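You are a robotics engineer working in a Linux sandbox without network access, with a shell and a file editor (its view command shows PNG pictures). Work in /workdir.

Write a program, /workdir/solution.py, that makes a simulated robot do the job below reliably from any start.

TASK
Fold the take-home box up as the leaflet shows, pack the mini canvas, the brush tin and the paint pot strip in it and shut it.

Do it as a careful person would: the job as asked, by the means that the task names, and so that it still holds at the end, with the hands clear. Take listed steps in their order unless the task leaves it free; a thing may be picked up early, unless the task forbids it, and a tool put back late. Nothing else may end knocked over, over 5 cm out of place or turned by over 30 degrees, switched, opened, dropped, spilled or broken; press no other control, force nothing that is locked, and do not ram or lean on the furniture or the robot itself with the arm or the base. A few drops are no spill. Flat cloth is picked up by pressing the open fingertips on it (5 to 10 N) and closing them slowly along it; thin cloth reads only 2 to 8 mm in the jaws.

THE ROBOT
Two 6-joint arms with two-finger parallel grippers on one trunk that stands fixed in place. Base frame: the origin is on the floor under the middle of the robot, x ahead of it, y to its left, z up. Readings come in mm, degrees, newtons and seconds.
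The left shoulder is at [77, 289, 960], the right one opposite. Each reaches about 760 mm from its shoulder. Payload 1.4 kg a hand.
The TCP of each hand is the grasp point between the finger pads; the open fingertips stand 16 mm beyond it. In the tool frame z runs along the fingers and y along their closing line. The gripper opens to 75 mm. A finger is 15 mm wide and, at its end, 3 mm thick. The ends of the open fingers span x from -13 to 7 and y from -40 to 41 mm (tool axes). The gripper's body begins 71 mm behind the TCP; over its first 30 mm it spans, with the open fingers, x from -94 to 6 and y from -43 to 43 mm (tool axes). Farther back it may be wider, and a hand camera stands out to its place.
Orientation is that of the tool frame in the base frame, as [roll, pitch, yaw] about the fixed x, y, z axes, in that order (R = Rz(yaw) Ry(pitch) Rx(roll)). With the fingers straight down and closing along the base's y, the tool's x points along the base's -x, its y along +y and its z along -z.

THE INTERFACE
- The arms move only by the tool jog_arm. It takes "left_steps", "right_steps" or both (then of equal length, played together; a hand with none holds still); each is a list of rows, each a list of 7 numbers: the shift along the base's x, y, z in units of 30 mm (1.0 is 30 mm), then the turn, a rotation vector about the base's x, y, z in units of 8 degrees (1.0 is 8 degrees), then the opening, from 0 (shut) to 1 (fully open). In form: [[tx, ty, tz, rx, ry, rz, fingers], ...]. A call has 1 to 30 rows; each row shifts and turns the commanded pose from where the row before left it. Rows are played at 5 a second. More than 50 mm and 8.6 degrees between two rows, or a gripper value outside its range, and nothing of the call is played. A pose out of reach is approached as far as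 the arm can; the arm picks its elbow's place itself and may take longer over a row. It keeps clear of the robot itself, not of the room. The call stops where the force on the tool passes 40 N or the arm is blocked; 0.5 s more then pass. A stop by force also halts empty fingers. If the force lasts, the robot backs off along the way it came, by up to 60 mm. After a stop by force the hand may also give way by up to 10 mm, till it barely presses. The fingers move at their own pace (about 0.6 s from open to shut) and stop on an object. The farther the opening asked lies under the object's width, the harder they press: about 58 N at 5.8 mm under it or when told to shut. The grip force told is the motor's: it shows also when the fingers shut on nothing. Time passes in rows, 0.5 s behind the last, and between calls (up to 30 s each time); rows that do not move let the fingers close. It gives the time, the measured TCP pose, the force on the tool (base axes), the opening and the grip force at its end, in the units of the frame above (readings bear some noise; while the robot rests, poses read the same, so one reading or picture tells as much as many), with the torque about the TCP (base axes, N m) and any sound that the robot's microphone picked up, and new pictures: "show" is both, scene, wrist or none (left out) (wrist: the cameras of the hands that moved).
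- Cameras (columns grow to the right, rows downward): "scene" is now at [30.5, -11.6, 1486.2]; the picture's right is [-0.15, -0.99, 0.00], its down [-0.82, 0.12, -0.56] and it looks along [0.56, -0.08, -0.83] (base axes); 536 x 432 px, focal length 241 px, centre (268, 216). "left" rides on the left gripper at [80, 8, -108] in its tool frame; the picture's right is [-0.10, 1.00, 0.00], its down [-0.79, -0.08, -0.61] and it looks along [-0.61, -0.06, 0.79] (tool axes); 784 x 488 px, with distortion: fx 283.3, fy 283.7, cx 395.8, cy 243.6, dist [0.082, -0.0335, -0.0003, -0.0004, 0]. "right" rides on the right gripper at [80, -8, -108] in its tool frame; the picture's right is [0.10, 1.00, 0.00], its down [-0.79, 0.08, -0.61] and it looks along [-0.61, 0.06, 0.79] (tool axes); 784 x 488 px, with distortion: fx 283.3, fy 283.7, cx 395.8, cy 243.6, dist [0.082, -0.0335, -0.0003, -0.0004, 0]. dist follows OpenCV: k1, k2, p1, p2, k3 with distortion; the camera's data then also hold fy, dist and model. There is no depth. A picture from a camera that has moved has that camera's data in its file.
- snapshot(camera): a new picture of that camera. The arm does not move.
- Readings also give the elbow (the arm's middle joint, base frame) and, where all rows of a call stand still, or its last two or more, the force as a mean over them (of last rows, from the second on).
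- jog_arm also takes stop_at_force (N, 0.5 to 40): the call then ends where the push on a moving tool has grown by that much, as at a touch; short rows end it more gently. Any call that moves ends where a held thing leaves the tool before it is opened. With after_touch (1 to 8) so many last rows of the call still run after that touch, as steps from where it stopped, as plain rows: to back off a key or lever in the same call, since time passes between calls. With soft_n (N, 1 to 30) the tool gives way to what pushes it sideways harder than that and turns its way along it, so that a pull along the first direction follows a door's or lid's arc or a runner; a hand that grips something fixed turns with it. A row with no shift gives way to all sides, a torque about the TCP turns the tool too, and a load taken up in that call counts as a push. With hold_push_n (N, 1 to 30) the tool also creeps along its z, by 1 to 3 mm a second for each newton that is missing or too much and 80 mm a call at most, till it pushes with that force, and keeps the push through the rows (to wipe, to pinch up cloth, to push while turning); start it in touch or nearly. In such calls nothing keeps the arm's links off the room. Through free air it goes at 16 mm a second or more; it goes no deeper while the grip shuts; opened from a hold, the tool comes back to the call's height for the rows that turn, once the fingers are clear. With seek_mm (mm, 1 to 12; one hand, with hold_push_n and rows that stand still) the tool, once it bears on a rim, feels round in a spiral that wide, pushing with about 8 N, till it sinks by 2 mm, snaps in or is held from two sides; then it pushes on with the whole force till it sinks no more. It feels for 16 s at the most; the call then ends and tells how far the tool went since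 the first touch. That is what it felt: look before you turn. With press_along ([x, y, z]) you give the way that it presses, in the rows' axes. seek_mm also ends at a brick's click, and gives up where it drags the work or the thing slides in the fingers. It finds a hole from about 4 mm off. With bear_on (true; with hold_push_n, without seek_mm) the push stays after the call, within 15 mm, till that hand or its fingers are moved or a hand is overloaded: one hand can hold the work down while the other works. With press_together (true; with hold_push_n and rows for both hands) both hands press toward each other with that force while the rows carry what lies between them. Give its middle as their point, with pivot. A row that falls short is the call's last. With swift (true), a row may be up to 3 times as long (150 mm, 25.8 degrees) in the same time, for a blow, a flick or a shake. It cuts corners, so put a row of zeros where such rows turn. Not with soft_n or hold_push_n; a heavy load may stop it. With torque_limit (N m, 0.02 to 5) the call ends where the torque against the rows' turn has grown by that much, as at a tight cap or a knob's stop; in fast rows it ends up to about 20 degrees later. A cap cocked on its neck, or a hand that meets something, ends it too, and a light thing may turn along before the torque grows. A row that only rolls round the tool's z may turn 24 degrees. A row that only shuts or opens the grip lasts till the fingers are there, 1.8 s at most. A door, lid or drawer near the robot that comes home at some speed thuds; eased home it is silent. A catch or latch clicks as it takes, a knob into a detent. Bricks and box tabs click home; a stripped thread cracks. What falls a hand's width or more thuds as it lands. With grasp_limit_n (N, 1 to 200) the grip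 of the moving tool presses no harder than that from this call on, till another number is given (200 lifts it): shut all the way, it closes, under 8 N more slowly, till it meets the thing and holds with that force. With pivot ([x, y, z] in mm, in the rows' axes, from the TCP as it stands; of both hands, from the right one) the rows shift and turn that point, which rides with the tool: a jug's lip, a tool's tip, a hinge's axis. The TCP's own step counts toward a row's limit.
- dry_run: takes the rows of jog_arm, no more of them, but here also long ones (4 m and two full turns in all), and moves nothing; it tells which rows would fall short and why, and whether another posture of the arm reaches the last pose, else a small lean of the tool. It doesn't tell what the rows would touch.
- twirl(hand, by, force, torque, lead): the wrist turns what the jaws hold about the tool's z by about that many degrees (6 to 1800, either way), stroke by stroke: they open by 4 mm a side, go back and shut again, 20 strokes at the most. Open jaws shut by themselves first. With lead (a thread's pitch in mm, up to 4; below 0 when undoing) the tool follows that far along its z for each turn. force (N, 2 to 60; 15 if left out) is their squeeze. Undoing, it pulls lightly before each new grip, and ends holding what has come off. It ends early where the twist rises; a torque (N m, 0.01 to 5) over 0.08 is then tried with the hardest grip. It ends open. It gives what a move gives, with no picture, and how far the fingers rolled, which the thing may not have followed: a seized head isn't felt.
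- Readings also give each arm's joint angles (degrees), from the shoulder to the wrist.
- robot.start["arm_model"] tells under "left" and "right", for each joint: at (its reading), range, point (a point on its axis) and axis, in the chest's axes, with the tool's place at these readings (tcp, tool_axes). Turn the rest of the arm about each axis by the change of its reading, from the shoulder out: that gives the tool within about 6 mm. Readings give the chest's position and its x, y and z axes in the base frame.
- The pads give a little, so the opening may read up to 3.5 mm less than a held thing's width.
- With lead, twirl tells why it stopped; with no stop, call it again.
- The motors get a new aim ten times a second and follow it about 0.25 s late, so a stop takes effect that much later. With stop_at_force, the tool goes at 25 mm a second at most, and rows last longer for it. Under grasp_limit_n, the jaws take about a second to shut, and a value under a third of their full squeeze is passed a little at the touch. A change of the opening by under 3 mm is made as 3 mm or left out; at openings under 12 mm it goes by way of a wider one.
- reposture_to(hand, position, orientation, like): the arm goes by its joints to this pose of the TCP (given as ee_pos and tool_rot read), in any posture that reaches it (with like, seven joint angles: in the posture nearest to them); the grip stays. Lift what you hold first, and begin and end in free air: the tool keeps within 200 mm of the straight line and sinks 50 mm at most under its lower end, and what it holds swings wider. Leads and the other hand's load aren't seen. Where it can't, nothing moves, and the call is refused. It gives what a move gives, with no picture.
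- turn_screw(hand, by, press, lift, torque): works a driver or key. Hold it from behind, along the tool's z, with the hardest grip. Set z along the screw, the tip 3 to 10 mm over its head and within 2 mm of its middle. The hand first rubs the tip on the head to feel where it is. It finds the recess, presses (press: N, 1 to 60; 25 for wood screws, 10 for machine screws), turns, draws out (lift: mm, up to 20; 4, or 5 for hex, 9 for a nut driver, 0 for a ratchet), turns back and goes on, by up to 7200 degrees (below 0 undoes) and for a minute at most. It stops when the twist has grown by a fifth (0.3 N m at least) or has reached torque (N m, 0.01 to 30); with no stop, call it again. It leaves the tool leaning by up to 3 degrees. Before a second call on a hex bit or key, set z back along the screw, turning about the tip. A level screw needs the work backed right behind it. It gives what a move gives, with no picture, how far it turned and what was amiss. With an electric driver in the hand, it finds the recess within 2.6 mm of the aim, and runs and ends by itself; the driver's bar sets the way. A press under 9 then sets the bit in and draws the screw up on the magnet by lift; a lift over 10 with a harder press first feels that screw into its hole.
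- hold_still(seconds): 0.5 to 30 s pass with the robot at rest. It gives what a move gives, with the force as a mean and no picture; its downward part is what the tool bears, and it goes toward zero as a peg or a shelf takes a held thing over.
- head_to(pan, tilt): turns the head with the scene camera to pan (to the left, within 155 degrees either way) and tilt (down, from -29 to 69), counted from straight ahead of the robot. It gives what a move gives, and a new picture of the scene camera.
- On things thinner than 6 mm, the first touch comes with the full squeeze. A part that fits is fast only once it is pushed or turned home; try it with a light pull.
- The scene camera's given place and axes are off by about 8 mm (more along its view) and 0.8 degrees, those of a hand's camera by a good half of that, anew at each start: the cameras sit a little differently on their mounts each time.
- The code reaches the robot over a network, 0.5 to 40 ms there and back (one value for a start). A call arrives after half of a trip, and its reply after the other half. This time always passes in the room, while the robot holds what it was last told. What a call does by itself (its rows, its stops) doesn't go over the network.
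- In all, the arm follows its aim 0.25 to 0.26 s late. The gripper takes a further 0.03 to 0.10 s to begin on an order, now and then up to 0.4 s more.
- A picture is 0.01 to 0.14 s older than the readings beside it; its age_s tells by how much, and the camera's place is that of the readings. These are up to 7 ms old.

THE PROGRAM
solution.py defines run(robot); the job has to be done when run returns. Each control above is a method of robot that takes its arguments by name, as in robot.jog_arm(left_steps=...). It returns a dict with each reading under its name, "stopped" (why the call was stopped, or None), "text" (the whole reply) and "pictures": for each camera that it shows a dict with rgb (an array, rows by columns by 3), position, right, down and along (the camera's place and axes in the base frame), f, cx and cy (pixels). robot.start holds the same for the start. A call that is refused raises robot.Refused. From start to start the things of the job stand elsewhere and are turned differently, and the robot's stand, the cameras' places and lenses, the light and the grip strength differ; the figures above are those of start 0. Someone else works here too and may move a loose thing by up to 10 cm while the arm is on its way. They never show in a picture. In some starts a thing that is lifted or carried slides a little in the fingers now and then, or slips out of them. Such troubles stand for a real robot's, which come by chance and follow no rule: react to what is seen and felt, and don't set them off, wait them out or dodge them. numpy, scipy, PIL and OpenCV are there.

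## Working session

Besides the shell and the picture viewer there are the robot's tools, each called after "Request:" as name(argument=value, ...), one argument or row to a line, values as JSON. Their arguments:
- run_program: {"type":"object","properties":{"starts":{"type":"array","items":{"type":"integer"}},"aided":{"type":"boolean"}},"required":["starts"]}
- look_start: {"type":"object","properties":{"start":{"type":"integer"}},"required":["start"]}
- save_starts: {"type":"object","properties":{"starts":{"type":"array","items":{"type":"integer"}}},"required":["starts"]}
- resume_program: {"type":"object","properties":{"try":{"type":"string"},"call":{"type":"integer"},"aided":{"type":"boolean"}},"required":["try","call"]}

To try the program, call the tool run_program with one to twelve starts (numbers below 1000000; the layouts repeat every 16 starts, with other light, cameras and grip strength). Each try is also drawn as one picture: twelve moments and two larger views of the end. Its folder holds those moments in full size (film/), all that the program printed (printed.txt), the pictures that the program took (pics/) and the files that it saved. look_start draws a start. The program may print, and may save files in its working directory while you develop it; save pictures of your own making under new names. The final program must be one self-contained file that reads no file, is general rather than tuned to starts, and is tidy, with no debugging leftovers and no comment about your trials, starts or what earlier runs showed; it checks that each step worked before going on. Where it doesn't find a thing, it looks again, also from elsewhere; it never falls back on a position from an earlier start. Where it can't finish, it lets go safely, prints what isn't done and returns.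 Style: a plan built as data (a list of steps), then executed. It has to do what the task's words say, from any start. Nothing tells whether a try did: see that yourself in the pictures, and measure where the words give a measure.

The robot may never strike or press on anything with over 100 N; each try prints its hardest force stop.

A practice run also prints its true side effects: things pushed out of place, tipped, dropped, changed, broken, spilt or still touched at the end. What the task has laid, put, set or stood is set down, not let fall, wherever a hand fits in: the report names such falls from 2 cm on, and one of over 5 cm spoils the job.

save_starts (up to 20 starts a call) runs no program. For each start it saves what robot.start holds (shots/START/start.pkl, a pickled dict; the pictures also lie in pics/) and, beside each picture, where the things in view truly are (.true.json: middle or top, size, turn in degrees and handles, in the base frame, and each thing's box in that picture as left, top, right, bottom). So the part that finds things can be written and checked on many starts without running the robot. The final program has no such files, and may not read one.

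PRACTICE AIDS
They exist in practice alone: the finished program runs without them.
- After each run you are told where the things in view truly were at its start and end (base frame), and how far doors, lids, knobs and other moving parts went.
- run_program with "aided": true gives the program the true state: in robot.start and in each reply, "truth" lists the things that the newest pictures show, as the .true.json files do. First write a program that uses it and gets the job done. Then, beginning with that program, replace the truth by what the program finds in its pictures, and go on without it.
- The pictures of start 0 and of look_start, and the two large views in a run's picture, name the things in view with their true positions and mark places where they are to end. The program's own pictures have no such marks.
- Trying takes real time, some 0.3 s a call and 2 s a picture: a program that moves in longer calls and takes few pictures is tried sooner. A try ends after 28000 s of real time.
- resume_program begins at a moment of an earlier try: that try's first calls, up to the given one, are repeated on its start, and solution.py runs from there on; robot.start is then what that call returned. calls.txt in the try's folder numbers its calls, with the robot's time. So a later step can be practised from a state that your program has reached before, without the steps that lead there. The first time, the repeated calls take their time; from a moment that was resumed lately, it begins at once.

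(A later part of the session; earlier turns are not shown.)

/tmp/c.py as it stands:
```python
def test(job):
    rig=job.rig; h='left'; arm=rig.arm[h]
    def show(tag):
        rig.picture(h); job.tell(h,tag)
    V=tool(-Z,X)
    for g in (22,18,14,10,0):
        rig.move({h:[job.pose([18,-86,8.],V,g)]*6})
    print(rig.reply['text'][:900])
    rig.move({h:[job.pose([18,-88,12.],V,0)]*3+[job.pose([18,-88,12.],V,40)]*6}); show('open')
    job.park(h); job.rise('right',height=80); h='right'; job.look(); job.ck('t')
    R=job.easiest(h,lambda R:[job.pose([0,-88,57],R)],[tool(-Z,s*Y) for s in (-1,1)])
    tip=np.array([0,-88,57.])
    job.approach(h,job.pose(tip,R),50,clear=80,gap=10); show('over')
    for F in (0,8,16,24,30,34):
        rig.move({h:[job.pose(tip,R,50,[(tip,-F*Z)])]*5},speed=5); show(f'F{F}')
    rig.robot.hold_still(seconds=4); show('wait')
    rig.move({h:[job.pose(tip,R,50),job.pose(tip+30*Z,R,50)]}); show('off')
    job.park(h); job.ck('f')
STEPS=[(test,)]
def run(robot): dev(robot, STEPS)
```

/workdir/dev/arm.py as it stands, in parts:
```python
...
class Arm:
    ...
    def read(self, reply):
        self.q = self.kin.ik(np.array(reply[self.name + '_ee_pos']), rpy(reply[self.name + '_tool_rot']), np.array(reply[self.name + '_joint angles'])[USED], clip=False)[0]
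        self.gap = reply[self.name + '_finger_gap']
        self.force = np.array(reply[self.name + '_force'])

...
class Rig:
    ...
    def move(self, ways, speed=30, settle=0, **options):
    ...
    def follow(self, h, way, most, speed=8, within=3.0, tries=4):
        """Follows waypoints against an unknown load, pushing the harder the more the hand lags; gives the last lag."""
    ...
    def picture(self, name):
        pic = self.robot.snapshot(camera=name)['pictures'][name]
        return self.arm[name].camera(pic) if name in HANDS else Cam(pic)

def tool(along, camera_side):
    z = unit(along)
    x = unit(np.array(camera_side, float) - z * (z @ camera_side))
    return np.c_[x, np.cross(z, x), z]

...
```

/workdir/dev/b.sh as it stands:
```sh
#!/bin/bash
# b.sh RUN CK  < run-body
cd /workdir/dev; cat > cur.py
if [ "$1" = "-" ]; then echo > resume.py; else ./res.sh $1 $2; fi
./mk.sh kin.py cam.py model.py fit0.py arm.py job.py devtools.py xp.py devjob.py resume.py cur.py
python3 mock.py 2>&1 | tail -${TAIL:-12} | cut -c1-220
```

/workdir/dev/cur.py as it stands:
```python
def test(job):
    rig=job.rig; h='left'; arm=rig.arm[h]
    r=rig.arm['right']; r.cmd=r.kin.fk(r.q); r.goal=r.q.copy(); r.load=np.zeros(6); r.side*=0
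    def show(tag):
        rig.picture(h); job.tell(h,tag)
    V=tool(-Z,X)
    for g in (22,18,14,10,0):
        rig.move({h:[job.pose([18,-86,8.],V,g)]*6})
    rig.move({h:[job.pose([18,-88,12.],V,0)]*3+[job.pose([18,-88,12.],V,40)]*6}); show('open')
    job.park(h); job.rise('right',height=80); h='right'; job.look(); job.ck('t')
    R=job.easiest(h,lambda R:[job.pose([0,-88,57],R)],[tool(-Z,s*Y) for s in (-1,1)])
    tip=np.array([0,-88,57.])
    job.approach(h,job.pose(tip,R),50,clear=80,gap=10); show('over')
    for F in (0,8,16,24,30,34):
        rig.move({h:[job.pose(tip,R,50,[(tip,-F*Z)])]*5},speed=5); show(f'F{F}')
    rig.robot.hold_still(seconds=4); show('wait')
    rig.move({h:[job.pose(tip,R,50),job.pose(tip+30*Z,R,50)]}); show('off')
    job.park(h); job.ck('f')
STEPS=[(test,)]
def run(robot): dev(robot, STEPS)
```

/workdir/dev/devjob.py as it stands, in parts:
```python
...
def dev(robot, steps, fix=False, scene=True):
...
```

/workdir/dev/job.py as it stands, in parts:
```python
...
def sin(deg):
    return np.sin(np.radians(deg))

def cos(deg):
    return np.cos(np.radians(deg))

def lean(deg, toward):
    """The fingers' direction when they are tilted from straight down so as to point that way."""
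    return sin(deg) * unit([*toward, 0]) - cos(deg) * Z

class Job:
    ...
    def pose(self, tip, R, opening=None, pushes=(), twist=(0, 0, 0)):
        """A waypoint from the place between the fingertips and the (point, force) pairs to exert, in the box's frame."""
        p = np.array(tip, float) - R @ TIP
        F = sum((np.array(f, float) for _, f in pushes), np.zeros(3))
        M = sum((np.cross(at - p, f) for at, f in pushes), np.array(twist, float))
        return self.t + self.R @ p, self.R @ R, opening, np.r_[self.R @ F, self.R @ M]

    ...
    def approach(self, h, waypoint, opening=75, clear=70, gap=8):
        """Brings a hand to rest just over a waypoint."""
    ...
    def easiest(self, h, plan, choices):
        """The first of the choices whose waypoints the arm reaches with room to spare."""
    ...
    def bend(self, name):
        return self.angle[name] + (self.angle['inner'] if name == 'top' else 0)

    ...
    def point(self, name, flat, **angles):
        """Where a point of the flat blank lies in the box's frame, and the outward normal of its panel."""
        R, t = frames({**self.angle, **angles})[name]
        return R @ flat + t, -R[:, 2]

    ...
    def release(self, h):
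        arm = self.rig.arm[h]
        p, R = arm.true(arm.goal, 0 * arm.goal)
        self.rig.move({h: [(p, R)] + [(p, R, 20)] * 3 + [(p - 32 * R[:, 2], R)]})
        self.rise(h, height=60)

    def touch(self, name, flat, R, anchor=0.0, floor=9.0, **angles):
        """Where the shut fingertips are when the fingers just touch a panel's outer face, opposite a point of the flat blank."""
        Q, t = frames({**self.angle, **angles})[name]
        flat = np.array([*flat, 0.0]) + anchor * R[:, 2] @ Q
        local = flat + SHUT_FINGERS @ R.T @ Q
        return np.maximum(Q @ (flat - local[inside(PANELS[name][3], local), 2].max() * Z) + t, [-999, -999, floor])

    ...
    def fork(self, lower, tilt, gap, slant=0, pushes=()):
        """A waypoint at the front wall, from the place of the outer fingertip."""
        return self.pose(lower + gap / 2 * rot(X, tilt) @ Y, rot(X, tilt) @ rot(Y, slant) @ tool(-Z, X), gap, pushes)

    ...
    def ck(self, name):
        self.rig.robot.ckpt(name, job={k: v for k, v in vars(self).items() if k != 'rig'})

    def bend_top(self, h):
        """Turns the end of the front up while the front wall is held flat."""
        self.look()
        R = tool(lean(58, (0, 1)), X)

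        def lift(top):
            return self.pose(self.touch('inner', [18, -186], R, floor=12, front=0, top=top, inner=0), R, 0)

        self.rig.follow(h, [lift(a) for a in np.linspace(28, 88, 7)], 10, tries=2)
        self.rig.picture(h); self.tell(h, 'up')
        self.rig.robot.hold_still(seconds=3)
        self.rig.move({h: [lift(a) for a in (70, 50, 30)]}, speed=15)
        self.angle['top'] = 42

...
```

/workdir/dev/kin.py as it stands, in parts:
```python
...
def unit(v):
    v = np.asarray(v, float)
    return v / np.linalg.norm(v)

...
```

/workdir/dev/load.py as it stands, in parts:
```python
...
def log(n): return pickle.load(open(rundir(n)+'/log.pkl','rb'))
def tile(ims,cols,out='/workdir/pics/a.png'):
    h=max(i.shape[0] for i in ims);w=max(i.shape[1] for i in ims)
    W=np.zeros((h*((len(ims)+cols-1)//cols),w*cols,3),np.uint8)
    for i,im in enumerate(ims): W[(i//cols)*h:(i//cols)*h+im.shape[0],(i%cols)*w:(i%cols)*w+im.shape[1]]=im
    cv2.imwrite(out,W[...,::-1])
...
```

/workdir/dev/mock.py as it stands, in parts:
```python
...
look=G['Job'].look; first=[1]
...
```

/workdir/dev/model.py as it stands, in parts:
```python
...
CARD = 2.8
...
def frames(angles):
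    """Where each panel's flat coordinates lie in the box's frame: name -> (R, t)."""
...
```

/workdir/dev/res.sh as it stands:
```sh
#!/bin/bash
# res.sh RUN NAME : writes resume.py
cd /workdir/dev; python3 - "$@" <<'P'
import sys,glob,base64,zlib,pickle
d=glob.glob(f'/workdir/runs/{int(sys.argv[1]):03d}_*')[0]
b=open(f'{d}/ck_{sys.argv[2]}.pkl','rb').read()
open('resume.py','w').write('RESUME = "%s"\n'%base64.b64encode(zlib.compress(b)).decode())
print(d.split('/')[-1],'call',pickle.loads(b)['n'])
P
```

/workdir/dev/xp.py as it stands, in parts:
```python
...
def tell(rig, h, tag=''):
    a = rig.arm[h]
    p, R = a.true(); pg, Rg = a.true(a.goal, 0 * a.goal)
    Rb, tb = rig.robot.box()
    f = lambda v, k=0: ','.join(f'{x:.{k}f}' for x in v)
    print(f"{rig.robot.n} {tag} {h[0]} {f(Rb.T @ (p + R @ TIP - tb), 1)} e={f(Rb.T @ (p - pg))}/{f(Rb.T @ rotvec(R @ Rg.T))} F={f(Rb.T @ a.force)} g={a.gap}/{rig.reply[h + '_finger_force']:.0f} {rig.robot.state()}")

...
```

View /workdir/pics/a.png

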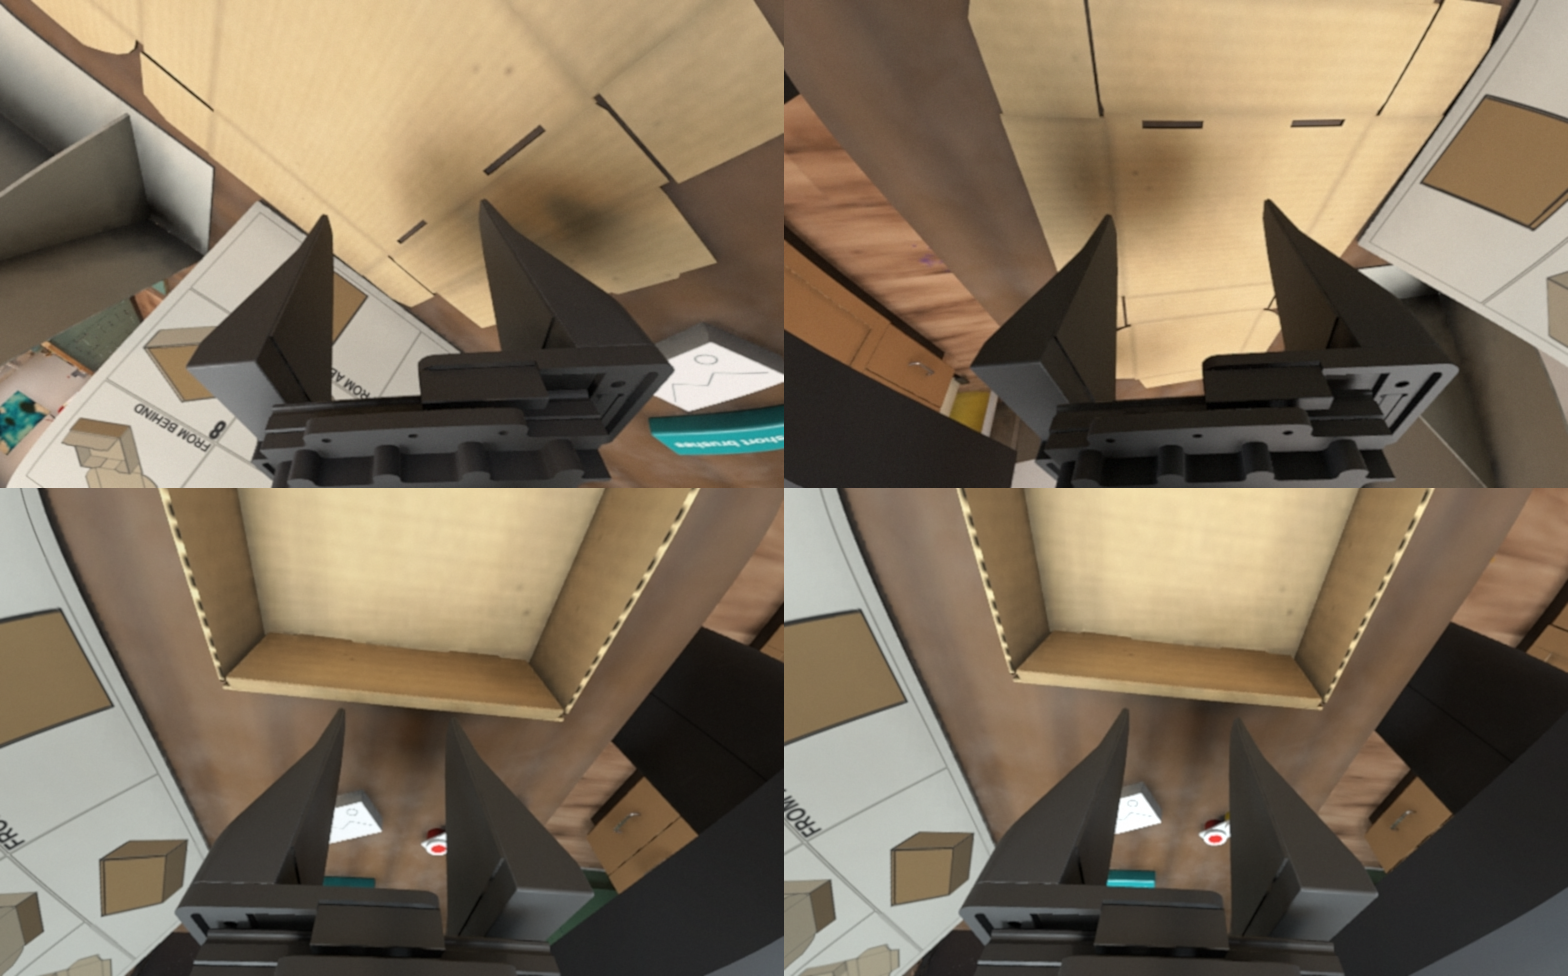

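```bash
cd /workdir/dev; python3 - <<'E'
s=open('job.py').read()
i=s.index("    def bend_top(self, h):")
s=s[:i]+'''    def bend_top(self, h, start, aim):
        """Turns the end of the front up while the front wall stays flat."""
        self.look()
        R = tool(lean(58, (0, 1)), X)

        def lift(top):
            return self.pose(self.touch('inner', [18, -186], R, floor=12, front=0, top=top, inner=0), R, 0)

        self.rig.follow(h, [lift(a) for a in np.linspace(start, aim, 8)], 10, tries=2)
        self.rig.picture(h); self.tell(h, 'up')
        self.rig.robot.hold_still(seconds=3)
        self.angle['top'] = 0.555 * aim
        self.rig.move({h: [lift(a) for a in np.linspace(aim, self.angle['top'] - 12, 4)]}, speed=15)

    def roll(self, h):
        """Raises the front wall, rolls the wall top and the inner wall over the ears and squeezes."""
        self.look()
        R, rest = tool(lean(58, (0, 1)), X), self.angle['top']

        def lift(front, out):
            return self.pose(np.maximum(self.point('front', [18, -91.6 - out, -4], front=front)[0], [-99, -999, 9]), R, 0)

        def span(front, curl, opened=1.0, push=0):
            top = min(curl, 92)
            upper = self.point('inner', [18, -187, -1], front=front, top=top, inner=curl - top)[0]
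            lower = self.point('front', [18, -np.interp(curl, [100, 135, 180], [136, 120, 112]), -1], front=front)[0]
            tilt, gap = np.clip(np.degrees(np.arctan2(*(upper - lower)[:0:-1])), 0, 58), np.linalg.norm(upper - lower)
            return self.fork(lower, tilt, gap * opened, 0, [(upper, push * unit([0, -0.42, -0.9]))])

        self.rig.move({h: [lift(0, 70)]}, speed=8)
        self.rig.follow(h, [lift(f, out) for f, out in ((0, 60), (2, 54), (9, 52), (15, 51), (24, 50), (34, 48), (45, 46), (56, 45), (67, 45), (77, 45), (84, 45))], 10, tries=2)
        self.rig.picture(h); self.tell(h, 'up')
        self.ck('u')
        self.rig.move({h: [span(84, rest, s) for s in (0.2, 0.4, 0.6, 0.8, 1)]}, speed=8)
        self.rig.picture(h); self.tell(h, 'open')
        for curl, push in ((75, 2), (90, 4), (100, 9), (110, 12), (120, 12), (130, 10), (145, 8), (155, 4)):
            self.rig.move({h: [span(86, curl, 1, push)] * 4}, speed=8)
            self.rig.picture(h); self.tell(h, f'curl {curl}')
        V = tool(-Z, X)
        self.rig.move({h: [self.pose([18, -81, 25], V, 27), self.pose([18, -82, 10], V, 27)]}, speed=6, settle=1)
        self.rig.picture(h); self.tell(h, 'low')
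        for gap in (22, 18, 14, 10, 0, 0, 9, 0):
            self.rig.move({h: [self.pose([18, np.interp(gap, [9, 26], [-88, -82]), 8], V, gap)] * 6})
            self.rig.picture(h); self.tell(h, f'gap {gap}')
        self.rig.move({h: [self.pose([18, -88, 10], V, 30)] * 5})
        self.rig.picture(h); self.tell(h, 'open')
        self.angle.update(front=90, top=90, inner=90)

    def seat(self, h):
        """Presses the wall top down, so that the tabs go home."""
        self.look()
        tip = np.array([0, -88, 57.0])
        R = self.easiest(h, lambda R: [self.pose(tip, R)], [tool(-Z, s * Y) for s in (1, -1)])
        self.approach(h, self.pose(tip, R), 50, clear=80, gap=10)
        for F in (0, 8, 16, 24, 30):
            self.rig.move({h: [self.pose(tip, R, 50, [(tip, -F * Z)])] * 5}, speed=5)
            self.rig.picture(h); self.tell(h, f'F{F}')
        self.rig.robot.hold_still(seconds=3)
        self.rig.move({h: [self.pose(tip, R), self.pose(tip + 30 * Z, R)]})
        self.rig.picture(h); self.tell(h, 'off')
'''
open('job.py','w').write(s)
E
TAIL=30 ./b.sh 51 h <<'E'
STEPS=[('bend_top','left',45,130),('ck','o'),('roll','left'),('ck','w'),('park','left'),('rise','right'),('seat','right'),('park','right'),('ck','f')]
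def run(robot): dev(robot, STEPS)
E
```

```text
051_start3 call 227
  near: ('bend_top', 'left', 45) [('l fing inner', 3)]
  near: ('roll', 'left') [('l fing inner', 4)]

mock ok: sim 102s cpu 1.0s
```

Request:
resume_program(
  try="051_start3",
  call=227,
  aided=true,
)

```text
start 3: the program ran to its end; ended at 631 s after 94 calls; force stops 0; side effects: none; picture: runs/056_start3/film.png
truly, at the start (base frame, mm): take-home box middle [417.0, -124.0, 731.0], turned 177.0 degrees; mini canvas middle [399.0, 162.0, 738.0], turned -160.0 degrees; take-home box inside top [417.0, -126.0, 733.0], turned 177.0 degrees; brush tin middle [417.0, 246.0, 738.0], turned 3.0 degrees; paint pot strip middle [281.0, 88.0, 739.0], turned -134.0 degrees; take-home box inner wall middle [427.0, 54.0, 731.0], turned to -0.0 degrees (shut 90.0, open 0.0); take-home box right side middle [304.0, -118.0, 731.0], turned to 0.0 degrees (shut 90.0, open 0.0); take-home box wall top middle [425.0, 24.0, 731.0], turned to -0.0 degrees (shut 90.0, open 0.0); take-home box right front ear middle [311.0, 0.0, 731.0], turned to -0.0 degrees (shut 90.0, open 0.0); take-home box front wall middle [423.0, -6.0, 731.0], turned to -0.0 degrees (shut 90.0, open 0.0); take-home box right back ear middle [298.0, -235.0, 731.0], turned to 0.0 degrees (shut 90.0, open 0.0); take-home box back wall middle [411.0, -242.0, 731.0], turned to -0.0 degrees (shut 90.0, open 0.0); take-home box left front ear middle [536.0, -12.0, 731.0], turned to -0.0 degrees (shut 90.0, open 0.0); take-home box left side middle [530.0, -130.0, 731.0], turned to 0.0 degrees (shut 90.0, open 0.0); box leaflet middle [657.0, 44.0, 863.0], turned -90.0 degrees; take-home box right lid wing middle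 [302.0, -353.0, 731.0], turned to 0.0 degrees (shut 90.0, open 0.0)
truly, at the end (base frame, mm): take-home box middle [382.0, -177.0, 731.0], turned -179.0 degrees; mini canvas middle [415.0, 93.0, 738.0], turned -152.0 degrees; take-home box inside top [382.0, -179.0, 733.0], turned -179.0 degrees; brush tin middle [417.0, 246.0, 738.0], turned 3.0 degrees; paint pot strip middle [281.0, 88.0, 739.0], turned -134.0 degrees; take-home box right back ear middle [321.0, -269.0, 763.0], turned to 86.1 degrees (shut 90.0, open 0.0); take-home box right side middle [290.0, -179.0, 758.0], turned to 78.6 degrees (shut 90.0, open 0.0); take-home box back wall middle [384.0, -295.0, 731.0], turned to 0.0 degrees (shut 90.0, open 0.0); take-home box right lid wing middle [284.0, -414.0, 732.0], turned to 0.1 degrees (shut 90.0, open 0.0); take-home box left back ear middle [447.0, -268.0, 763.0], turned to 81.7 degrees (shut 90.0, open 0.0); take-home box lid middle [387.0, -408.0, 731.0], turned to -0.0 degrees (shut 90.0, open 0.0); take-home box right front ear middle [313.0, -77.0, 763.0], turned to 62.7 degrees (shut 90.0, open 0.0); take-home box left side middle [473.0, -175.0, 758.0], turned to 78.9 degrees (shut 90.0, open 0.0); take-home box left lid wing middle [490.0, -409.0, 732.0], turned to 0.2 degrees (shut 90.0, open 0.0); take-home box lid flap middle [390.0, -516.0, 732.0], turned to 0.2 degrees (shut 90.0, open 0.0); take-home box left front ear middle [443.0, -80.0, 763.0], turned to 75.7 degrees (shut 90.0, open 0.0)
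truly, parts that move: take-home box inner wall turns from 90 (shut) to 0 (open) degrees: -0 at the start, -1.2 to 13.6 on the way, -1.2 at the end; take-home box right side turns from 90 (shut) to 0 (open) degrees: 0 at the start, 0 to 89.5 on the way, 78.6 at the end; take-home box wall top turns from 90 (shut) to 0 (open) degrees: -0 at the start, -0 to 123.5 on the way, 49.9 at the end; take-home box right front ear turns from 90 (shut) to 0 (open) degrees: -0 at the start, -0 to 82.8 on the way, 62.7 at the end; take-home box front wall turns from 90 (shut) to 0 (open) degrees: -0 at the start, -0.1 to 9.8 on the way, 0.1 at the end; take-home box right back ear turns from 90 (shut) to 0 (open) degrees: 0 at the start, 0 to 86.3 on the way, 86.1 at the end; take-home box back wall turns from 90 (shut) to 0 (open) degrees: -0 at the start, -0.2 to 2.1 on the way, 0 at the end; take-home box left front ear turns from 90 (shut) to 0 (open) degrees: -0 at the start, -0 to 80.1 on the way, 75.7 at the end
239 up l 17.2,-119.5,35.8 e=-1,-0,2/-0,-0,0 F=1,-6,3 g=0.0/39 sideN=79 sideF=79 fearN=83 fearF=78 bearN=86 bearF=82 front=8 top=118 inner=8 box=382,-175,731,-179,0
CKPT o 241
261 up l 17.5,-103.3,44.1 e=-1,-1,-1/-0,0,0 F=-1,-0,2 g=0.0/38 fearF=76 front=0 top=71 inner=1
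CKPT u 261
263 open l 20.7,-81.6,58.5 e=3,-1,-3/-0,-1,0 F=0,-1,-2 g=48.7/0 top=67
265 curl 75 l 24.6,-89.5,44.6 e=6,-12,-13/-3,-1,-0 F=3,-4,1 g=48.7/0 
267 curl 90 l 27.3,-100.8,30.8 e=9,-23,-21/-6,-2,1 F=3,-3,1 g=45.7/0 
269 curl 100 l 29.5,-122.3,11.9 e=11,-44,-37/-11,-3,0 F=4,-3,0 g=45.4/0 fearN=74 top=60
271 curl 110 l 30.1,-128.5,6.8 e=11,-49,-37/-13,-2,0 F=3,-1,3 g=42.2/0 fearN=69 top=36 inner=-1
273 curl 120 l 30.4,-129.8,4.8 e=12,-50,-34/-12,-3,-0 F=4,-3,5 g=42.3/0 top=28
275 curl 130 l 30.4,-130.3,4.5 e=12,-49,-29/-12,-3,0 F=3,-3,4 g=38.2/0 top=29
277 curl 145 l 29.3,-128.4,4.8 e=11,-45,-24/-11,-3,-0 F=4,-5,3 g=31.0/0 top=50
279 curl 155 l 21.3,-109.9,9.9 e=3,-25,-16/-7,-1,0 F=3,-5,1 g=27.0/0 
282 low l 17.6,-84.7,3.6 e=-0,-2,-6/-1,0,-0 F=-3,3,-1 g=27.0/0 
284 gap 22 l 16.0,-86.3,3.6 e=-2,-2,-4/-1,0,-0 F=-1,3,-1 g=22.0/0 
286 gap 18 l 16.5,-87.3,1.8 e=-1,-2,-6/-1,0,-0 F=-4,5,-1 g=18.0/0 
288 gap 14 l 16.4,-87.6,2.3 e=-2,-1,-6/-0,-0,0 F=-4,4,-1 g=14.0/0 
290 gap 10 l 17.1,-89.0,2.0 e=-1,-1,-6/-0,0,0 F=-5,4,-2 g=10.0/0 
292 gap 0 l 17.5,-89.5,2.5 e=-1,-1,-5/-0,-0,0 F=-2,3,-0 g=0.0/38 
294 gap 0 l 17.3,-89.5,2.7 e=-1,-1,-5/-0,-0,0 F=-2,3,-1 g=0.0/38 
296 gap 9 l 17.1,-88.5,3.0 e=-1,-1,-5/-0,-0,0 F=-2,3,-1 g=10.0/0 
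298 gap 0 l 16.9,-88.6,3.1 e=-1,-1,-5/-0,-0,0 F=-3,3,-1 g=0.0/38 
300 open l 18.1,-90.5,6.9 e=-0,-3,-3/-1,-0,0 F=0,0,-1 g=30.0/0 
CKPT w 300
308 F0 r 3.5,-88.8,51.7 e=3,-0,-5/-1,0,-0 F=-0,0,1 g=49.6/0 box=382,-177,731,-179,0
310 F8 r 12.2,-88.1,33.6 e=11,0,-23/-1,-2,-0 F=-1,1,2 g=49.6/0 fearN=66
312 F16 r 20.0,-87.9,16.9 e=18,1,-40/-1,-4,-0 F=-1,0,2 g=49.6/0 fearN=49
314 F24 r 23.8,-87.2,7.9 e=22,1,-49/-1,-5,-0 F=-0,2,8 g=49.6/0 fearN=40
316 F30 r 24.3,-87.2,7.7 e=22,1,-49/-1,-5,-0 F=0,1,14 g=49.5/0 
319 off r 7.8,-90.7,84.6 e=7,-2,-2/-2,-1,-0 F=-0,-1,-1 g=49.6/0 fearN=63
CKPT f 321
sideN=79 sideF=79 fearN=63 fearF=76 bearN=86 bearF=82 top=50 box=382,-177,731,-179,0
```

```bash
cd /workdir/dev; python3 - <<'E'
s=open('job.py').read()
s=s.replace('''    def roll(self, h):''','''    def pull_front(self, h):
        """Grips the raised inner wall by its faces and draws the front wall up by it."""
        self.look()
        start = self.bend('top')

        def at(front, turn, opening=0, pull=0):
            Q, t = frames({'front': front, 'top': turn - front})['inner']
            hinge, normal = self.point('front', [18, -144.6, 0], front=front)
            return self.pose(Q @ [18, -176, CARD / 2] + t, Q @ tool(Y, X), opening, [(hinge, -pull * normal)])

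        self.approach(h, at(0, start + 8, 44), 44, clear=66, gap=0)
        self.rig.move({h: [at(0, start + 8, g) for g in (36, 28, 20, 12, 0, 0, 0, 0)]})
        self.tell(h, 'grip')
        self.rig.move({h: [at(f, min(start + 8 + f, 100), pull=min(5, f / 3)) for f in np.linspace(0, 58, 10)]}, speed=8, settle=1)
        self.tell(h, 'top')
        self.rig.robot.hold_still(seconds=2)
        self.rig.move({h: [at(f, start + f) for f in (40, 30, 22)]}, speed=15)
        self.angle['front'] = 22
        self.release(h)

    def roll(self, h):''')
old=s[s.index("        self.rig.move({h: [lift(0, 70)]}, speed=8)"):s.index("        self.rig.picture(h); self.tell(h, 'up')\n        self.ck('u')")]
s=s.replace(old,'''        self.approach(h, lift(0, 85), 0, clear=90, gap=4)
        self.rig.follow(h, [lift(f, out) for f, out in ((0, 65), (0, 48), (15, 46), (30, 45), (45, 45), (56, 45), (67, 45), (77, 45), (84, 45))], 10, tries=2)
''')
open('job.py','w').write(s)
E
TAIL=30 ./b.sh 56 o <<'E'
STEPS=[('pull_front','left'),('ck','p'),('roll','left'),('ck','w'),('park','left'),('rise','right'),('seat','right'),('park','right'),('ck','f')]
def run(robot): dev(robot, STEPS)
E
```

```text
056_start3 call 241
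Traceback (most recent call last):
  File "/workdir/dev/mock.py", line 60, in <module>
    t=time.time(); G['run'](Fake()); print(f'mock ok: sim {T[0]:.0f}s cpu {time.time()-t:.1f}s')
                   ~~~~~~~~^^^^^^^^
  File "solution.py", line 1087, in run
    def run(robot): dev(robot, STEPS)
                    ~~~^^^^^^^^^^^^^^
  File "solution.py", line 1077, in dev
    getattr(job, step[0])(*step[1:])
    ~~~~~~~~~~~~~~~~~~~~~^^^^^^^^^^^
  File "solution.py", line 867, in pull_front
    self.rig.move({h: [at(f, min(start + 8 + f, 100), pull=min(5, f / 3)) for f in np.linspace(0, 58, 10)]}, speed=8, settle=1)
    ~~~~~~~~~~~~~^^^^^^^^^^^^^^^^^^^^^^^^^^^^^^^^^^^^^^^^^^^^^^^^^^^^^^^^^^^^^^^^^^^^^^^^^^^^^^^^^^^^^^^^^^^^^^^^^^^^^^^^^^^^^^
  File "solution.py", line 484, in move
    paths = {h: self.joint_path(self.arm[h], way, speed) for h, way in ways.items()}
                ~~~~~~~~~~~~~~~^^^^^^^^^^^^^^^^^^^^^^^^^
  File "solution.py", line 434, in joint_path
    raise Trouble(f'the {arm.name} hand cannot reach {np.round(p)} {np.round(q)}')
x.Trouble: the left hand cannot reach [364. -59. 820.] [48. 74. 22. 89. 94. 53.]
```

```bash
cd /workdir/dev; python3 - <<'E'
s=open('job.py').read()
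s=s.replace("Q @ tool(Y, X), opening, [(hinge, -pull * normal)])\n","Q @ tool([sin(slant), cos(slant), 0], X), opening, [(hinge, -pull * normal)])\n\n        slant = -15")
s=s.replace("min(start + 8 + f, 100)","min(start + 8 + f, 94)").replace("np.linspace(0, 58, 10)","np.linspace(0, 55, 10)")
open('job.py','w').write(s)
E
cp cur.py /tmp/c.py; TAIL=30 ./b.sh 56 o < /tmp/c.py
```

```text
056_start3 call 241
  near: ('roll', 'left') [('l fing inner', 7)]

mock ok: sim 106s cpu 1.0s
```

Request:
resume_program(
  try="056_start3",
  call=241,
  aided=true,
)

```text
start 3: the program ran to its end; ended at 655 s after 91 calls; force stops 0; side effects: none; picture: runs/057_start3/film.png
truly, at the start (base frame, mm): take-home box middle [417.0, -124.0, 731.0], turned 177.0 degrees; mini canvas middle [399.0, 162.0, 738.0], turned -160.0 degrees; take-home box inside top [417.0, -126.0, 733.0], turned 177.0 degrees; brush tin middle [417.0, 246.0, 738.0], turned 3.0 degrees; paint pot strip middle [281.0, 88.0, 739.0], turned -134.0 degrees; take-home box inner wall middle [427.0, 54.0, 731.0], turned to -0.0 degrees (shut 90.0, open 0.0); take-home box right side middle [304.0, -118.0, 731.0], turned to 0.0 degrees (shut 90.0, open 0.0); take-home box wall top middle [425.0, 24.0, 731.0], turned to -0.0 degrees (shut 90.0, open 0.0); take-home box right front ear middle [311.0, 0.0, 731.0], turned to -0.0 degrees (shut 90.0, open 0.0); take-home box front wall middle [423.0, -6.0, 731.0], turned to -0.0 degrees (shut 90.0, open 0.0); take-home box right back ear middle [298.0, -235.0, 731.0], turned to 0.0 degrees (shut 90.0, open 0.0); take-home box back wall middle [411.0, -242.0, 731.0], turned to -0.0 degrees (shut 90.0, open 0.0); take-home box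 left front ear middle [536.0, -12.0, 731.0], turned to -0.0 degrees (shut 90.0, open 0.0); take-home box left side middle [530.0, -130.0, 731.0], turned to 0.0 degrees (shut 90.0, open 0.0); box leaflet middle [657.0, 44.0, 863.0], turned -90.0 degrees; take-home box right lid wing middle [302.0, -353.0, 731.0], turned to 0.0 degrees (shut 90.0, open 0.0)
truly, at the end (base frame, mm): take-home box middle [374.0, -166.0, 732.0], turned -179.0 degrees; mini canvas middle [415.0, 93.0, 738.0], turned -152.0 degrees; take-home box inside top [375.0, -168.0, 733.0], turned -179.0 degrees; brush tin middle [417.0, 246.0, 738.0], turned 3.0 degrees; paint pot strip middle [281.0, 88.0, 739.0], turned -134.0 degrees; take-home box right back ear middle [312.0, -258.0, 765.0], turned to 86.1 degrees (shut 90.0, open 0.0); take-home box back wall middle [377.0, -284.0, 732.0], turned to -0.1 degrees (shut 90.0, open 0.0); take-home box right side middle [281.0, -168.0, 757.0], turned to 75.1 degrees (shut 90.0, open 0.0); take-home box right lid wing middle [277.0, -403.0, 732.0], turned to 0.1 degrees (shut 90.0, open 0.0); take-home box left back ear middle [440.0, -257.0, 763.0], turned to 81.7 degrees (shut 90.0, open 0.0); take-home box lid middle [380.0, -397.0, 731.0], turned to 0.1 degrees (shut 90.0, open 0.0); take-home box right front ear middle [307.0, -77.0, 765.0], turned to 84.3 degrees (shut 90.0, open 0.0); take-home box left side middle [466.0, -164.0, 758.0], turned to 78.9 degrees (shut 90.0, open 0.0); take-home box left lid wing middle [483.0, -398.0, 732.0], turned to 0.2 degrees (shut 90.0, open 0.0); take-home box lid flap middle [383.0, -506.0, 732.0], turned to 0.2 degrees (shut 90.0, open 0.0); take-home box left front ear middle [436.0, -69.0,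 763.0], turned to 75.7 degrees (shut 90.0, open 0.0)
truly, parts that move: take-home box inner wall turns from 90 (shut) to 0 (open) degrees: -0 at the start, -5.1 to 23.7 on the way, 9.2 at the end; take-home box right side turns from 90 (shut) to 0 (open) degrees: 0 at the start, 0 to 91.4 on the way, 75.1 at the end; take-home box wall top turns from 90 (shut) to 0 (open) degrees: -0 at the start, -0 to 118.9 on the way, 67.3 at the end; take-home box right front ear turns from 90 (shut) to 0 (open) degrees: -0 at the start, -0 to 105.4 on the way, 84.3 at the end; take-home box front wall turns from 90 (shut) to 0 (open) degrees: -0 at the start, -0 to 90.6 on the way, 12.5 at the end; take-home box right back ear turns from 90 (shut) to 0 (open) degrees: 0 at the start, 0 to 86.2 on the way, 86.1 at the end; take-home box back wall turns from 90 (shut) to 0 (open) degrees: -0 at the start, -0.2 to 0.2 on the way, -0.1 at the end; take-home box left front ear turns from 90 (shut) to 0 (open) degrees: -0 at the start, -0 to 109.8 on the way, 75.7 at the end
,-1,-2 g=49.8/0 sideF=76 front=78 top=66
276 curl 75 l 18.0,-78.9,58.2 e=-0,-3,0/-1,-0,-0 F=3,-3,3 g=46.9/1 sideF=78 fearN=96 fearF=100 front=83 top=70 inner=4
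278 curl 90 l 18.0,-74.1,55.9 e=-0,1,3/-0,-0,0 F=3,-4,5 g=47.0/1 sideN=83 sideF=81 fearN=105 fearF=110 front=88 top=74 inner=6
280 curl 100 l 17.0,-76.8,46.0 e=-1,-2,-3/-1,-0,0 F=1,-1,8 g=44.5/2 sideN=91 sideF=92 fearN=103 fearF=107 front=84 top=93 inner=9
282 curl 110 l 16.9,-76.8,45.8 e=-1,-2,2/-1,-0,0 F=2,0,13 g=44.6/2 
284 curl 120 l 16.7,-76.4,45.8 e=-1,-1,7/0,-1,0 F=2,0,14 g=42.6/5 fearF=106 inner=11
286 curl 130 l 17.8,-76.1,45.1 e=-0,1,11/0,-1,0 F=2,-2,13 g=40.9/15 top=90 inner=16
288 curl 145 l 18.1,-78.7,47.1 e=-0,1,19/1,-1,-0 F=2,-2,15 g=33.9/10 fearN=101 fearF=105 top=84 inner=24
290 curl 155 l 17.2,-81.2,48.7 e=-1,1,23/1,-0,-0 F=3,-3,11 g=27.2/5 top=86 inner=21
293 low l 17.5,-81.1,46.2 e=-1,0,36/1,-0,-0 F=0,-5,18 g=27.2/4 
295 gap 22 l 16.7,-82.8,47.4 e=-1,-0,39/1,0,0 F=-1,2,10 g=25.4/15 fearF=104
297 gap 18 l 15.8,-84.3,49.1 e=-2,-0,41/1,0,-0 F=-0,1,10 g=16.3/4 fearN=98 fearF=101 front=86 top=88 inner=14
299 gap 14 l 15.5,-83.7,49.2 e=-2,2,41/1,0,-0 F=-2,2,13 g=14.0/4 fearN=100 front=88 inner=13
301 gap 10 l 15.4,-83.3,49.2 e=-3,3,41/2,0,-0 F=-2,3,12 g=10.8/4 sideF=90 fearF=97 front=91
303 gap 0 l 14.8,-86.4,50.9 e=-3,1,43/1,0,-0 F=-1,1,13 g=0.0/39 sideN=89 sideF=89 fearN=95 fearF=93 front=87 inner=9
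305 gap 0 l 14.8,-86.3,50.9 e=-3,1,43/1,0,-0 F=-2,1,13 g=0.0/38 
307 gap 9 l 15.2,-84.9,50.8 e=-3,2,43/2,0,-0 F=-1,2,11 g=10.0/0 fearN=91 fearF=89 front=83
309 gap 0 l 14.6,-84.8,50.8 e=-3,2,43/2,1,-0 F=-2,2,12 g=0.0/38 fearF=90 front=87 top=91
311 open l 14.5,-84.1,50.6 e=-3,3,41/2,1,-0 F=5,-6,4 g=29.9/0 fearN=90 front=77 inner=12
CKPT w 311
319 F0 r 0.6,-89.0,56.3 e=1,-2,-1/-1,0,-0 F=-1,0,3 g=50.3/0 sideN=81 sideF=80 fearN=84 fearF=76 front=26 top=76 box=381,-177,732,-179,0
321 F8 r -0.4,-90.9,39.5 e=2,-3,-18/-2,0,-0 F=-1,-0,3 g=50.2/0 front=8 top=95 inner=15
323 F16 r -0.5,-88.3,30.5 e=4,-3,-26/-2,-1,-0 F=-2,2,7 g=50.0/0 front=0 top=104 inner=17 box=379,-175,732,-178,0
325 F24 r 1.4,-74.8,21.5 e=8,2,-35/-1,-2,-0 F=-2,-0,14 g=48.7/0 sideN=82 fearN=86 fearF=78 top=116 inner=20 box=374,-166,732,-179,0
327 F30 r 1.6,-74.6,21.2 e=9,2,-36/-1,-2,-1 F=-3,2,17 g=48.5/0 
330 off r -1.9,-79.5,84.9 e=6,-3,-2/-2,-0,-0 F=0,-0,-1 g=50.4/0 sideN=75 fearN=84 fearF=76 front=12 top=67 inner=9
CKPT f 332
sideN=75 sideF=79 fearN=84 fearF=76 bearN=86 bearF=82 front=12 top=67 inner=9 box=374,-166,732,-179,0
```

```bash
cd /workdir/dev; head -12 ../runs/057_start3/printed.txt | cut -c1-200; python3 - <<'E'
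s=open('job.py').read()
s=s.replace("""        self.rig.picture(h); self.tell(h, 'up')
        self.ck('u')
""","""        self.rig.picture(h); self.tell(h, 'up')

    def roll(self, h):
        \"\"\"Rolls the wall top and the inner wall over the ears and squeezes.\"\"\"
        self.look()
        rest = self.angle['top']

SPAN
""")
s=s.replace('''    def roll(self, h):
        """Raises the front wall, rolls the wall top and the inner wall over the ears and squeezes."""''','''    def lift_front(self, h):
        """Raises the front wall with the shut fingers."""''')
span=s[s.index("        def span(front, curl, opened"):s.index("        self.approach(h, lift(0, 85)")]
s=s.replace(span,"").replace("SPAN\n",span.replace("top = min(curl, 92)","top = min(curl, 182 - front)").replace("[18, -187, -1]","[18, -191, -1]"))
old=s[s.index("        self.rig.move({h: [span(84, rest, s)"):s.index("        V = tool(-Z, X)\n        self.rig.move({h: [self.pose([18, -81, 25]")]
new='''        self.rig.move({h: [span(74, rest, s) for s in (0.2, 0.4, 0.6, 0.8, 1)]}, speed=8)
        self.rig.picture(h); self.tell(h, 'open')
        for front, curl, push in ((74, 80, 2), (74, 95, 4), (74, 106, 7), (76, 110, 10), (83, 104, 11), (90, 98, 12), (90, 106, 15), (90, 112, 18), (90, 120, 18), (89, 130, 12), (88, 145, 8), (88, 155, 4)):
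            self.rig.move({h: [span(front, curl, 1, push)] * 4}, speed=8)
            self.rig.picture(h); self.tell(h, f'curl {front} {curl}')
'''
s=s.replace(old,new)
open('job.py','w').write(s)
E
TAIL=30 ./b.sh 57 u <<'E'
STEPS=[('roll','left'),('ck','w'),('park','left'),('rise','right'),('seat','right'),('park','right'),('ck','f')]
def run(robot): dev(robot, STEPS)
E
```

```text
247 grip l 17.2,-153.0,31.1 e=-1,-1,-1/-0,-0,-0 F=1,2,-0 g=2.1/50 sideN=79 sideF=79 fearN=83 fearF=76 bearN=86 bearF=82 front=1 top=72 inner=3 box=382,-175,731,-179,0
249 top l 18.1,-107.0,81.5 e=0,12,5/2,0,-0 F=2,-7,-3 g=2.1/50 sideF=75 fearN=84 fearF=83 front=70 top=27 inner=-5
CKPT p 252
272 up l 17.3,-102.6,45.8 e=-1,-1,0/0,-0,-0 F=2,-4,0 g=0.0/38 sideF=74 fearN=87 fearF=90 front=80 top=57 inner=1
CKPT u 272
274 open l 18.6,-84.3,59.9 e=0,-3,-3/-0,-1,0 F=-0,-1,-2 g=49.8/0 sideF=76 front=78 top=66
276 curl 75 l 18.0,-78.9,58.2 e=-0,-3,0/-1,-0,-0 F=3,-3,3 g=46.9/1 sideF=78 fearN=96 fearF=100 front=83 top=70 inner=4
278 curl 90 l 18.0,-74.1,55.9 e=-0,1,3/-0,-0,0 F=3,-4,5 g=47.0/1 sideN=83 sideF=81 fearN=105 fearF=110 front=88 top=74 inner=6
280 curl 100 l 17.0,-76.8,46.0 e=-1,-2,-3/-1,-0,0 F=1,-1,8 g=44.5/2 sideN=91 sideF=92 fearN=103 fearF=107 front=84 top=93 inner=9
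282 curl 110 l 16.9,-76.8,45.8 e=-1,-2,2/-1,-0,0 F=2,0,13 g=44.6/2 
284 curl 120 l 16.7,-76.4,45.8 e=-1,-1,7/0,-1,0 F=2,0,14 g=42.6/5 fearF=106 inner=11
286 curl 130 l 17.8,-76.1,45.1 e=-0,1,11/0,-1,0 F=2,-2,13 g=40.9/15 top=90 inner=16
057_start3 call 272
  near: ('roll', 'left') [('l fing inner', 0), ('l body inner', 3), ('l fing other-body', 3), ('l fing fearF', 10)]

mock ok: sim 81s cpu 0.7s
```

Request:
resume_program(
  try="057_start3",
  call=272,
  aided=true,
)

```text
start 3: the program ran to its end; ended at 660 s after 69 calls; force stops 0; side effects: none; picture: runs/058_start3/film.png
truly, at the start (base frame, mm): take-home box middle [417.0, -124.0, 731.0], turned 177.0 degrees; mini canvas middle [399.0, 162.0, 738.0], turned -160.0 degrees; take-home box inside top [417.0, -126.0, 733.0], turned 177.0 degrees; brush tin middle [417.0, 246.0, 738.0], turned 3.0 degrees; paint pot strip middle [281.0, 88.0, 739.0], turned -134.0 degrees; take-home box inner wall middle [427.0, 54.0, 731.0], turned to -0.0 degrees (shut 90.0, open 0.0); take-home box right side middle [304.0, -118.0, 731.0], turned to 0.0 degrees (shut 90.0, open 0.0); take-home box wall top middle [425.0, 24.0, 731.0], turned to -0.0 degrees (shut 90.0, open 0.0); take-home box right front ear middle [311.0, 0.0, 731.0], turned to -0.0 degrees (shut 90.0, open 0.0); take-home box front wall middle [423.0, -6.0, 731.0], turned to -0.0 degrees (shut 90.0, open 0.0); take-home box right back ear middle [298.0, -235.0, 731.0], turned to 0.0 degrees (shut 90.0, open 0.0); take-home box back wall middle [411.0, -242.0, 731.0], turned to -0.0 degrees (shut 90.0, open 0.0); take-home box left front ear middle [536.0, -12.0, 731.0], turned to -0.0 degrees (shut 90.0, open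 0.0); take-home box left side middle [530.0, -130.0, 731.0], turned to 0.0 degrees (shut 90.0, open 0.0); box leaflet middle [657.0, 44.0, 863.0], turned -90.0 degrees; take-home box right lid wing middle [302.0, -353.0, 731.0], turned to 0.0 degrees (shut 90.0, open 0.0)
truly, at the end (base frame, mm): take-home box middle [369.0, -191.0, 732.0], turned -177.0 degrees; mini canvas middle [415.0, 93.0, 738.0], turned -152.0 degrees; take-home box inside top [369.0, -193.0, 733.0], turned -177.0 degrees; brush tin middle [417.0, 246.0, 738.0], turned 3.0 degrees; paint pot strip middle [281.0, 88.0, 739.0], turned -134.0 degrees; take-home box right back ear middle [312.0, -285.0, 763.0], turned to 86.0 degrees (shut 90.0, open 0.0); take-home box right side middle [277.0, -197.0, 758.0], turned to 79.1 degrees (shut 90.0, open 0.0); take-home box back wall middle [376.0, -309.0, 732.0], turned to -0.1 degrees (shut 90.0, open 0.0); take-home box left back ear middle [437.0, -280.0, 763.0], turned to 81.7 degrees (shut 90.0, open 0.0); take-home box right lid wing middle [281.0, -432.0, 732.0], turned to 0.1 degrees (shut 90.0, open 0.0); take-home box lid middle [383.0, -422.0, 731.0], turned to 0.1 degrees (shut 90.0, open 0.0); take-home box right front ear middle [298.0, -96.0, 763.0], turned to 68.1 degrees (shut 90.0, open 0.0); take-home box left side middle [460.0, -186.0, 758.0], turned to 79.7 degrees (shut 90.0, open 0.0); take-home box left lid wing middle [486.0, -419.0, 732.0], turned to 0.2 degrees (shut 90.0, open 0.0); take-home box front wall middle [362.0, -74.0, 738.0], turned to 13.2 degrees (shut 90.0, open 0.0); take-home box left front ear middle [429.0, -85.0, 762.0], turned to 60.7 degrees (shut 90.0, open 0.0)
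truly, parts that move: take-home box inner wall turns from 90 (shut) to 0 (open) degrees: -0 at the start, -5.1 to 17.6 on the way, 3.9 at the end; take-home box right side turns from 90 (shut) to 0 (open) degrees: 0 at the start, 0 to 91.3 on the way, 79.1 at the end; take-home box wall top turns from 90 (shut) to 0 (open) degrees: -0 at the start, -0 to 93.4 on the way, 46.2 at the end; take-home box right front ear turns from 90 (shut) to 0 (open) degrees: -0 at the start, -0 to 105.3 on the way, 68.1 at the end; take-home box front wall turns from 90 (shut) to 0 (open) degrees: -0 at the start, -0 to 86.1 on the way, 13.2 at the end; take-home box right back ear turns from 90 (shut) to 0 (open) degrees: 0 at the start, 0 to 86.2 on the way, 86 at the end; take-home box back wall turns from 90 (shut) to 0 (open) degrees: -0 at the start, -1.3 to 0.1 on the way, -0.1 at the end; take-home box left front ear turns from 90 (shut) to 0 (open) degrees: -0 at the start, -0 to 110.9 on the way, 60.7 at the end
82 top=80 inner=7
283 curl 76 110 l 18.0,-79.9,45.3 e=-0,1,0/-1,-0,0 F=2,1,9 g=46.3/3 sideN=91 sideF=91 front=79 top=93 inner=11
285 curl 83 104 l 18.8,-81.0,46.9 e=1,-6,-0/-1,-1,0 F=2,-1,11 g=49.7/2 
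287 curl 90 98 l 19.1,-80.4,48.4 e=1,-11,0/-2,-1,0 F=2,-1,12 g=49.7/2 inner=13
289 curl 90 106 l 18.0,-80.0,49.1 e=-0,-10,5/-2,-1,0 F=2,0,16 g=49.7/2 top=92 inner=14
291 curl 90 112 l 17.3,-77.8,49.0 e=-1,-7,8/-1,-1,0 F=1,0,17 g=47.1/2 fearN=102
293 curl 90 120 l 15.8,-75.1,49.0 e=-2,-4,12/-0,-0,0 F=2,0,18 g=45.3/6 fearN=99 inner=16
295 curl 89 130 l 17.2,-77.2,49.1 e=-1,-3,17/-1,-0,0 F=-0,6,14 g=42.1/4 fearN=95 fearF=108
297 curl 88 145 l 17.3,-80.5,48.9 e=-1,-3,21/-0,0,0 F=-0,5,11 g=35.1/6 fearN=91 fearF=100
299 curl 88 155 l 17.5,-83.1,49.0 e=-0,-3,23/-0,1,-0 F=-1,4,9 g=30.4/7 fearN=89 fearF=95 top=90
302 low l 19.1,-83.1,46.9 e=1,-2,37/0,-1,-0 F=2,-6,20 g=28.7/7 fearF=89
304 gap 22 l 18.8,-85.7,48.1 e=1,-3,40/0,-0,-0 F=1,-1,10 g=23.6/9 front=80 inner=18
306 gap 18 l 18.3,-87.4,48.9 e=0,-3,41/0,-0,-0 F=-1,1,12 g=19.2/8 top=92 inner=15
308 gap 14 l 18.0,-88.5,49.7 e=-0,-3,42/0,-0,-0 F=-2,1,13 g=14.8/3 sideN=90 sideF=90 inner=10
310 gap 10 l 17.9,-88.6,50.1 e=-0,-2,42/1,-0,-0 F=-2,2,12 g=10.0/3 front=83 inner=8
312 gap 0 l 17.5,-87.7,50.8 e=-0,-0,43/1,0,-0 F=-2,2,12 g=0.0/39 front=84 inner=6
314 gap 0 l 17.5,-87.6,50.8 e=-0,-0,43/1,0,-0 F=-0,2,12 g=0.0/39 
316 gap 9 l 17.0,-86.8,50.3 e=-1,0,42/1,0,-0 F=4,-3,9 g=9.9/0 front=80
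318 gap 0 l 16.5,-86.1,50.6 e=-1,1,43/2,0,-0 F=0,-0,10 g=0.0/39 front=86
320 open l 15.5,-83.8,49.8 e=-2,3,40/2,0,-0 F=6,-6,3 g=30.0/0 fearN=91 fearF=91 front=81 top=90 inner=10
CKPT w 320
328 F0 r 2.4,-89.1,52.1 e=2,-0,-5/-1,0,0 F=1,-1,1 g=50.4/0 sideN=81 sideF=80 fearN=84 fearF=76 front=38 top=46 inner=4 box=382,-177,731,-179,0
330 F8 r 2.5,-89.1,35.6 e=7,-1,-21/-1,-1,-0 F=-1,-0,2 g=50.4/0 fearN=83 front=30 box=379,-176,732,-178,0
332 F16 r 0.1,-91.9,21.5 e=11,-3,-35/-2,-2,-0 F=-1,-1,4 g=50.2/0 sideN=83 fearN=80 fearF=74 front=23 box=373,-177,732,-177,0
334 F24 r 0.4,-100.7,17.2 e=12,-12,-40/-5,-3,-0 F=1,-0,12 g=49.5/0 sideN=85 sideF=82 fearN=72 fearF=66 top=42 back=-1
336 F30 r 3.3,-107.9,7.4 e=15,-14,-50/-6,-4,-0 F=-0,-1,14 g=50.3/0 sideN=81 sideF=80 fearN=64 fearF=61 front=1 top=46 box=373,-181,733,-177,1
339 off r -11.6,-106.2,84.5 e=5,-4,-2/-2,-0,-0 F=-0,0,-1 g=50.4/0 sideN=79 fearN=68 front=13 box=369,-191,732,-177,0
CKPT f 341
sideN=79 sideF=80 fearN=68 fearF=61 bearN=86 bearF=82 front=13 top=46 inner=4 box=369,-191,732,-177,0
```

```bash
cd /workdir; head -6 runs/058_start3/printed.txt | cut -c1-200; python3 - <<'E'
exec(open('/workdir/dev/load.py').read())
P={d['n']:d['pictures']['left']['rgb'] for d in log(58) if 'left' in d.get('pictures',{})}
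print(list(P))
tile([P[n] for n in (277,281,283,291)],2)
E
```

```text
275 open l 20.7,-95.5,60.4 e=3,-4,-6/-1,-1,0 F=1,-3,-3 g=54.0/0 sideN=78 sideF=74 fearN=84 fearF=81 bearN=86 bearF=82 front=66 top=67 inner=2 box=382,-175,731,-179,0
277 curl 74 80 l 19.9,-87.4,58.5 e=2,-2,-1/-0,-0,-1 F=2,-3,2 g=51.1/1 fearN=87 fearF=91 front=74 top=73 inner=3
279 curl 74 95 l 19.3,-82.7,57.0 e=1,0,3/0,-0,-1 F=2,-2,5 g=48.4/1 sideN=80 sideF=78 fearN=96 fearF=100 front=77 top=78 inner=6
281 curl 74 106 l 19.4,-77.5,53.7 e=1,4,6/1,-1,-0 F=2,0,9 g=48.6/3 sideN=83 sideF=81 fearN=105 fearF=111 front=82 top=80 inner=7
283 curl 76 110 l 18.0,-79.9,45.3 e=-0,1,0/-1,-0,0 F=2,1,9 g=46.3/3 sideN=91 sideF=91 front=79 top=93 inner=11
285 curl 83 104 l 18.8,-81.0,46.9 e=1,-6,-0/-1,-1,0 F=2,-1,11 g=49.7/2 
[275, 277, 279, 281, 283, 285, 287, 289, 291, 293, 295, 297, 299, 302, 304, 306, 308, 310, 312, 314, 316, 318, 320]
```

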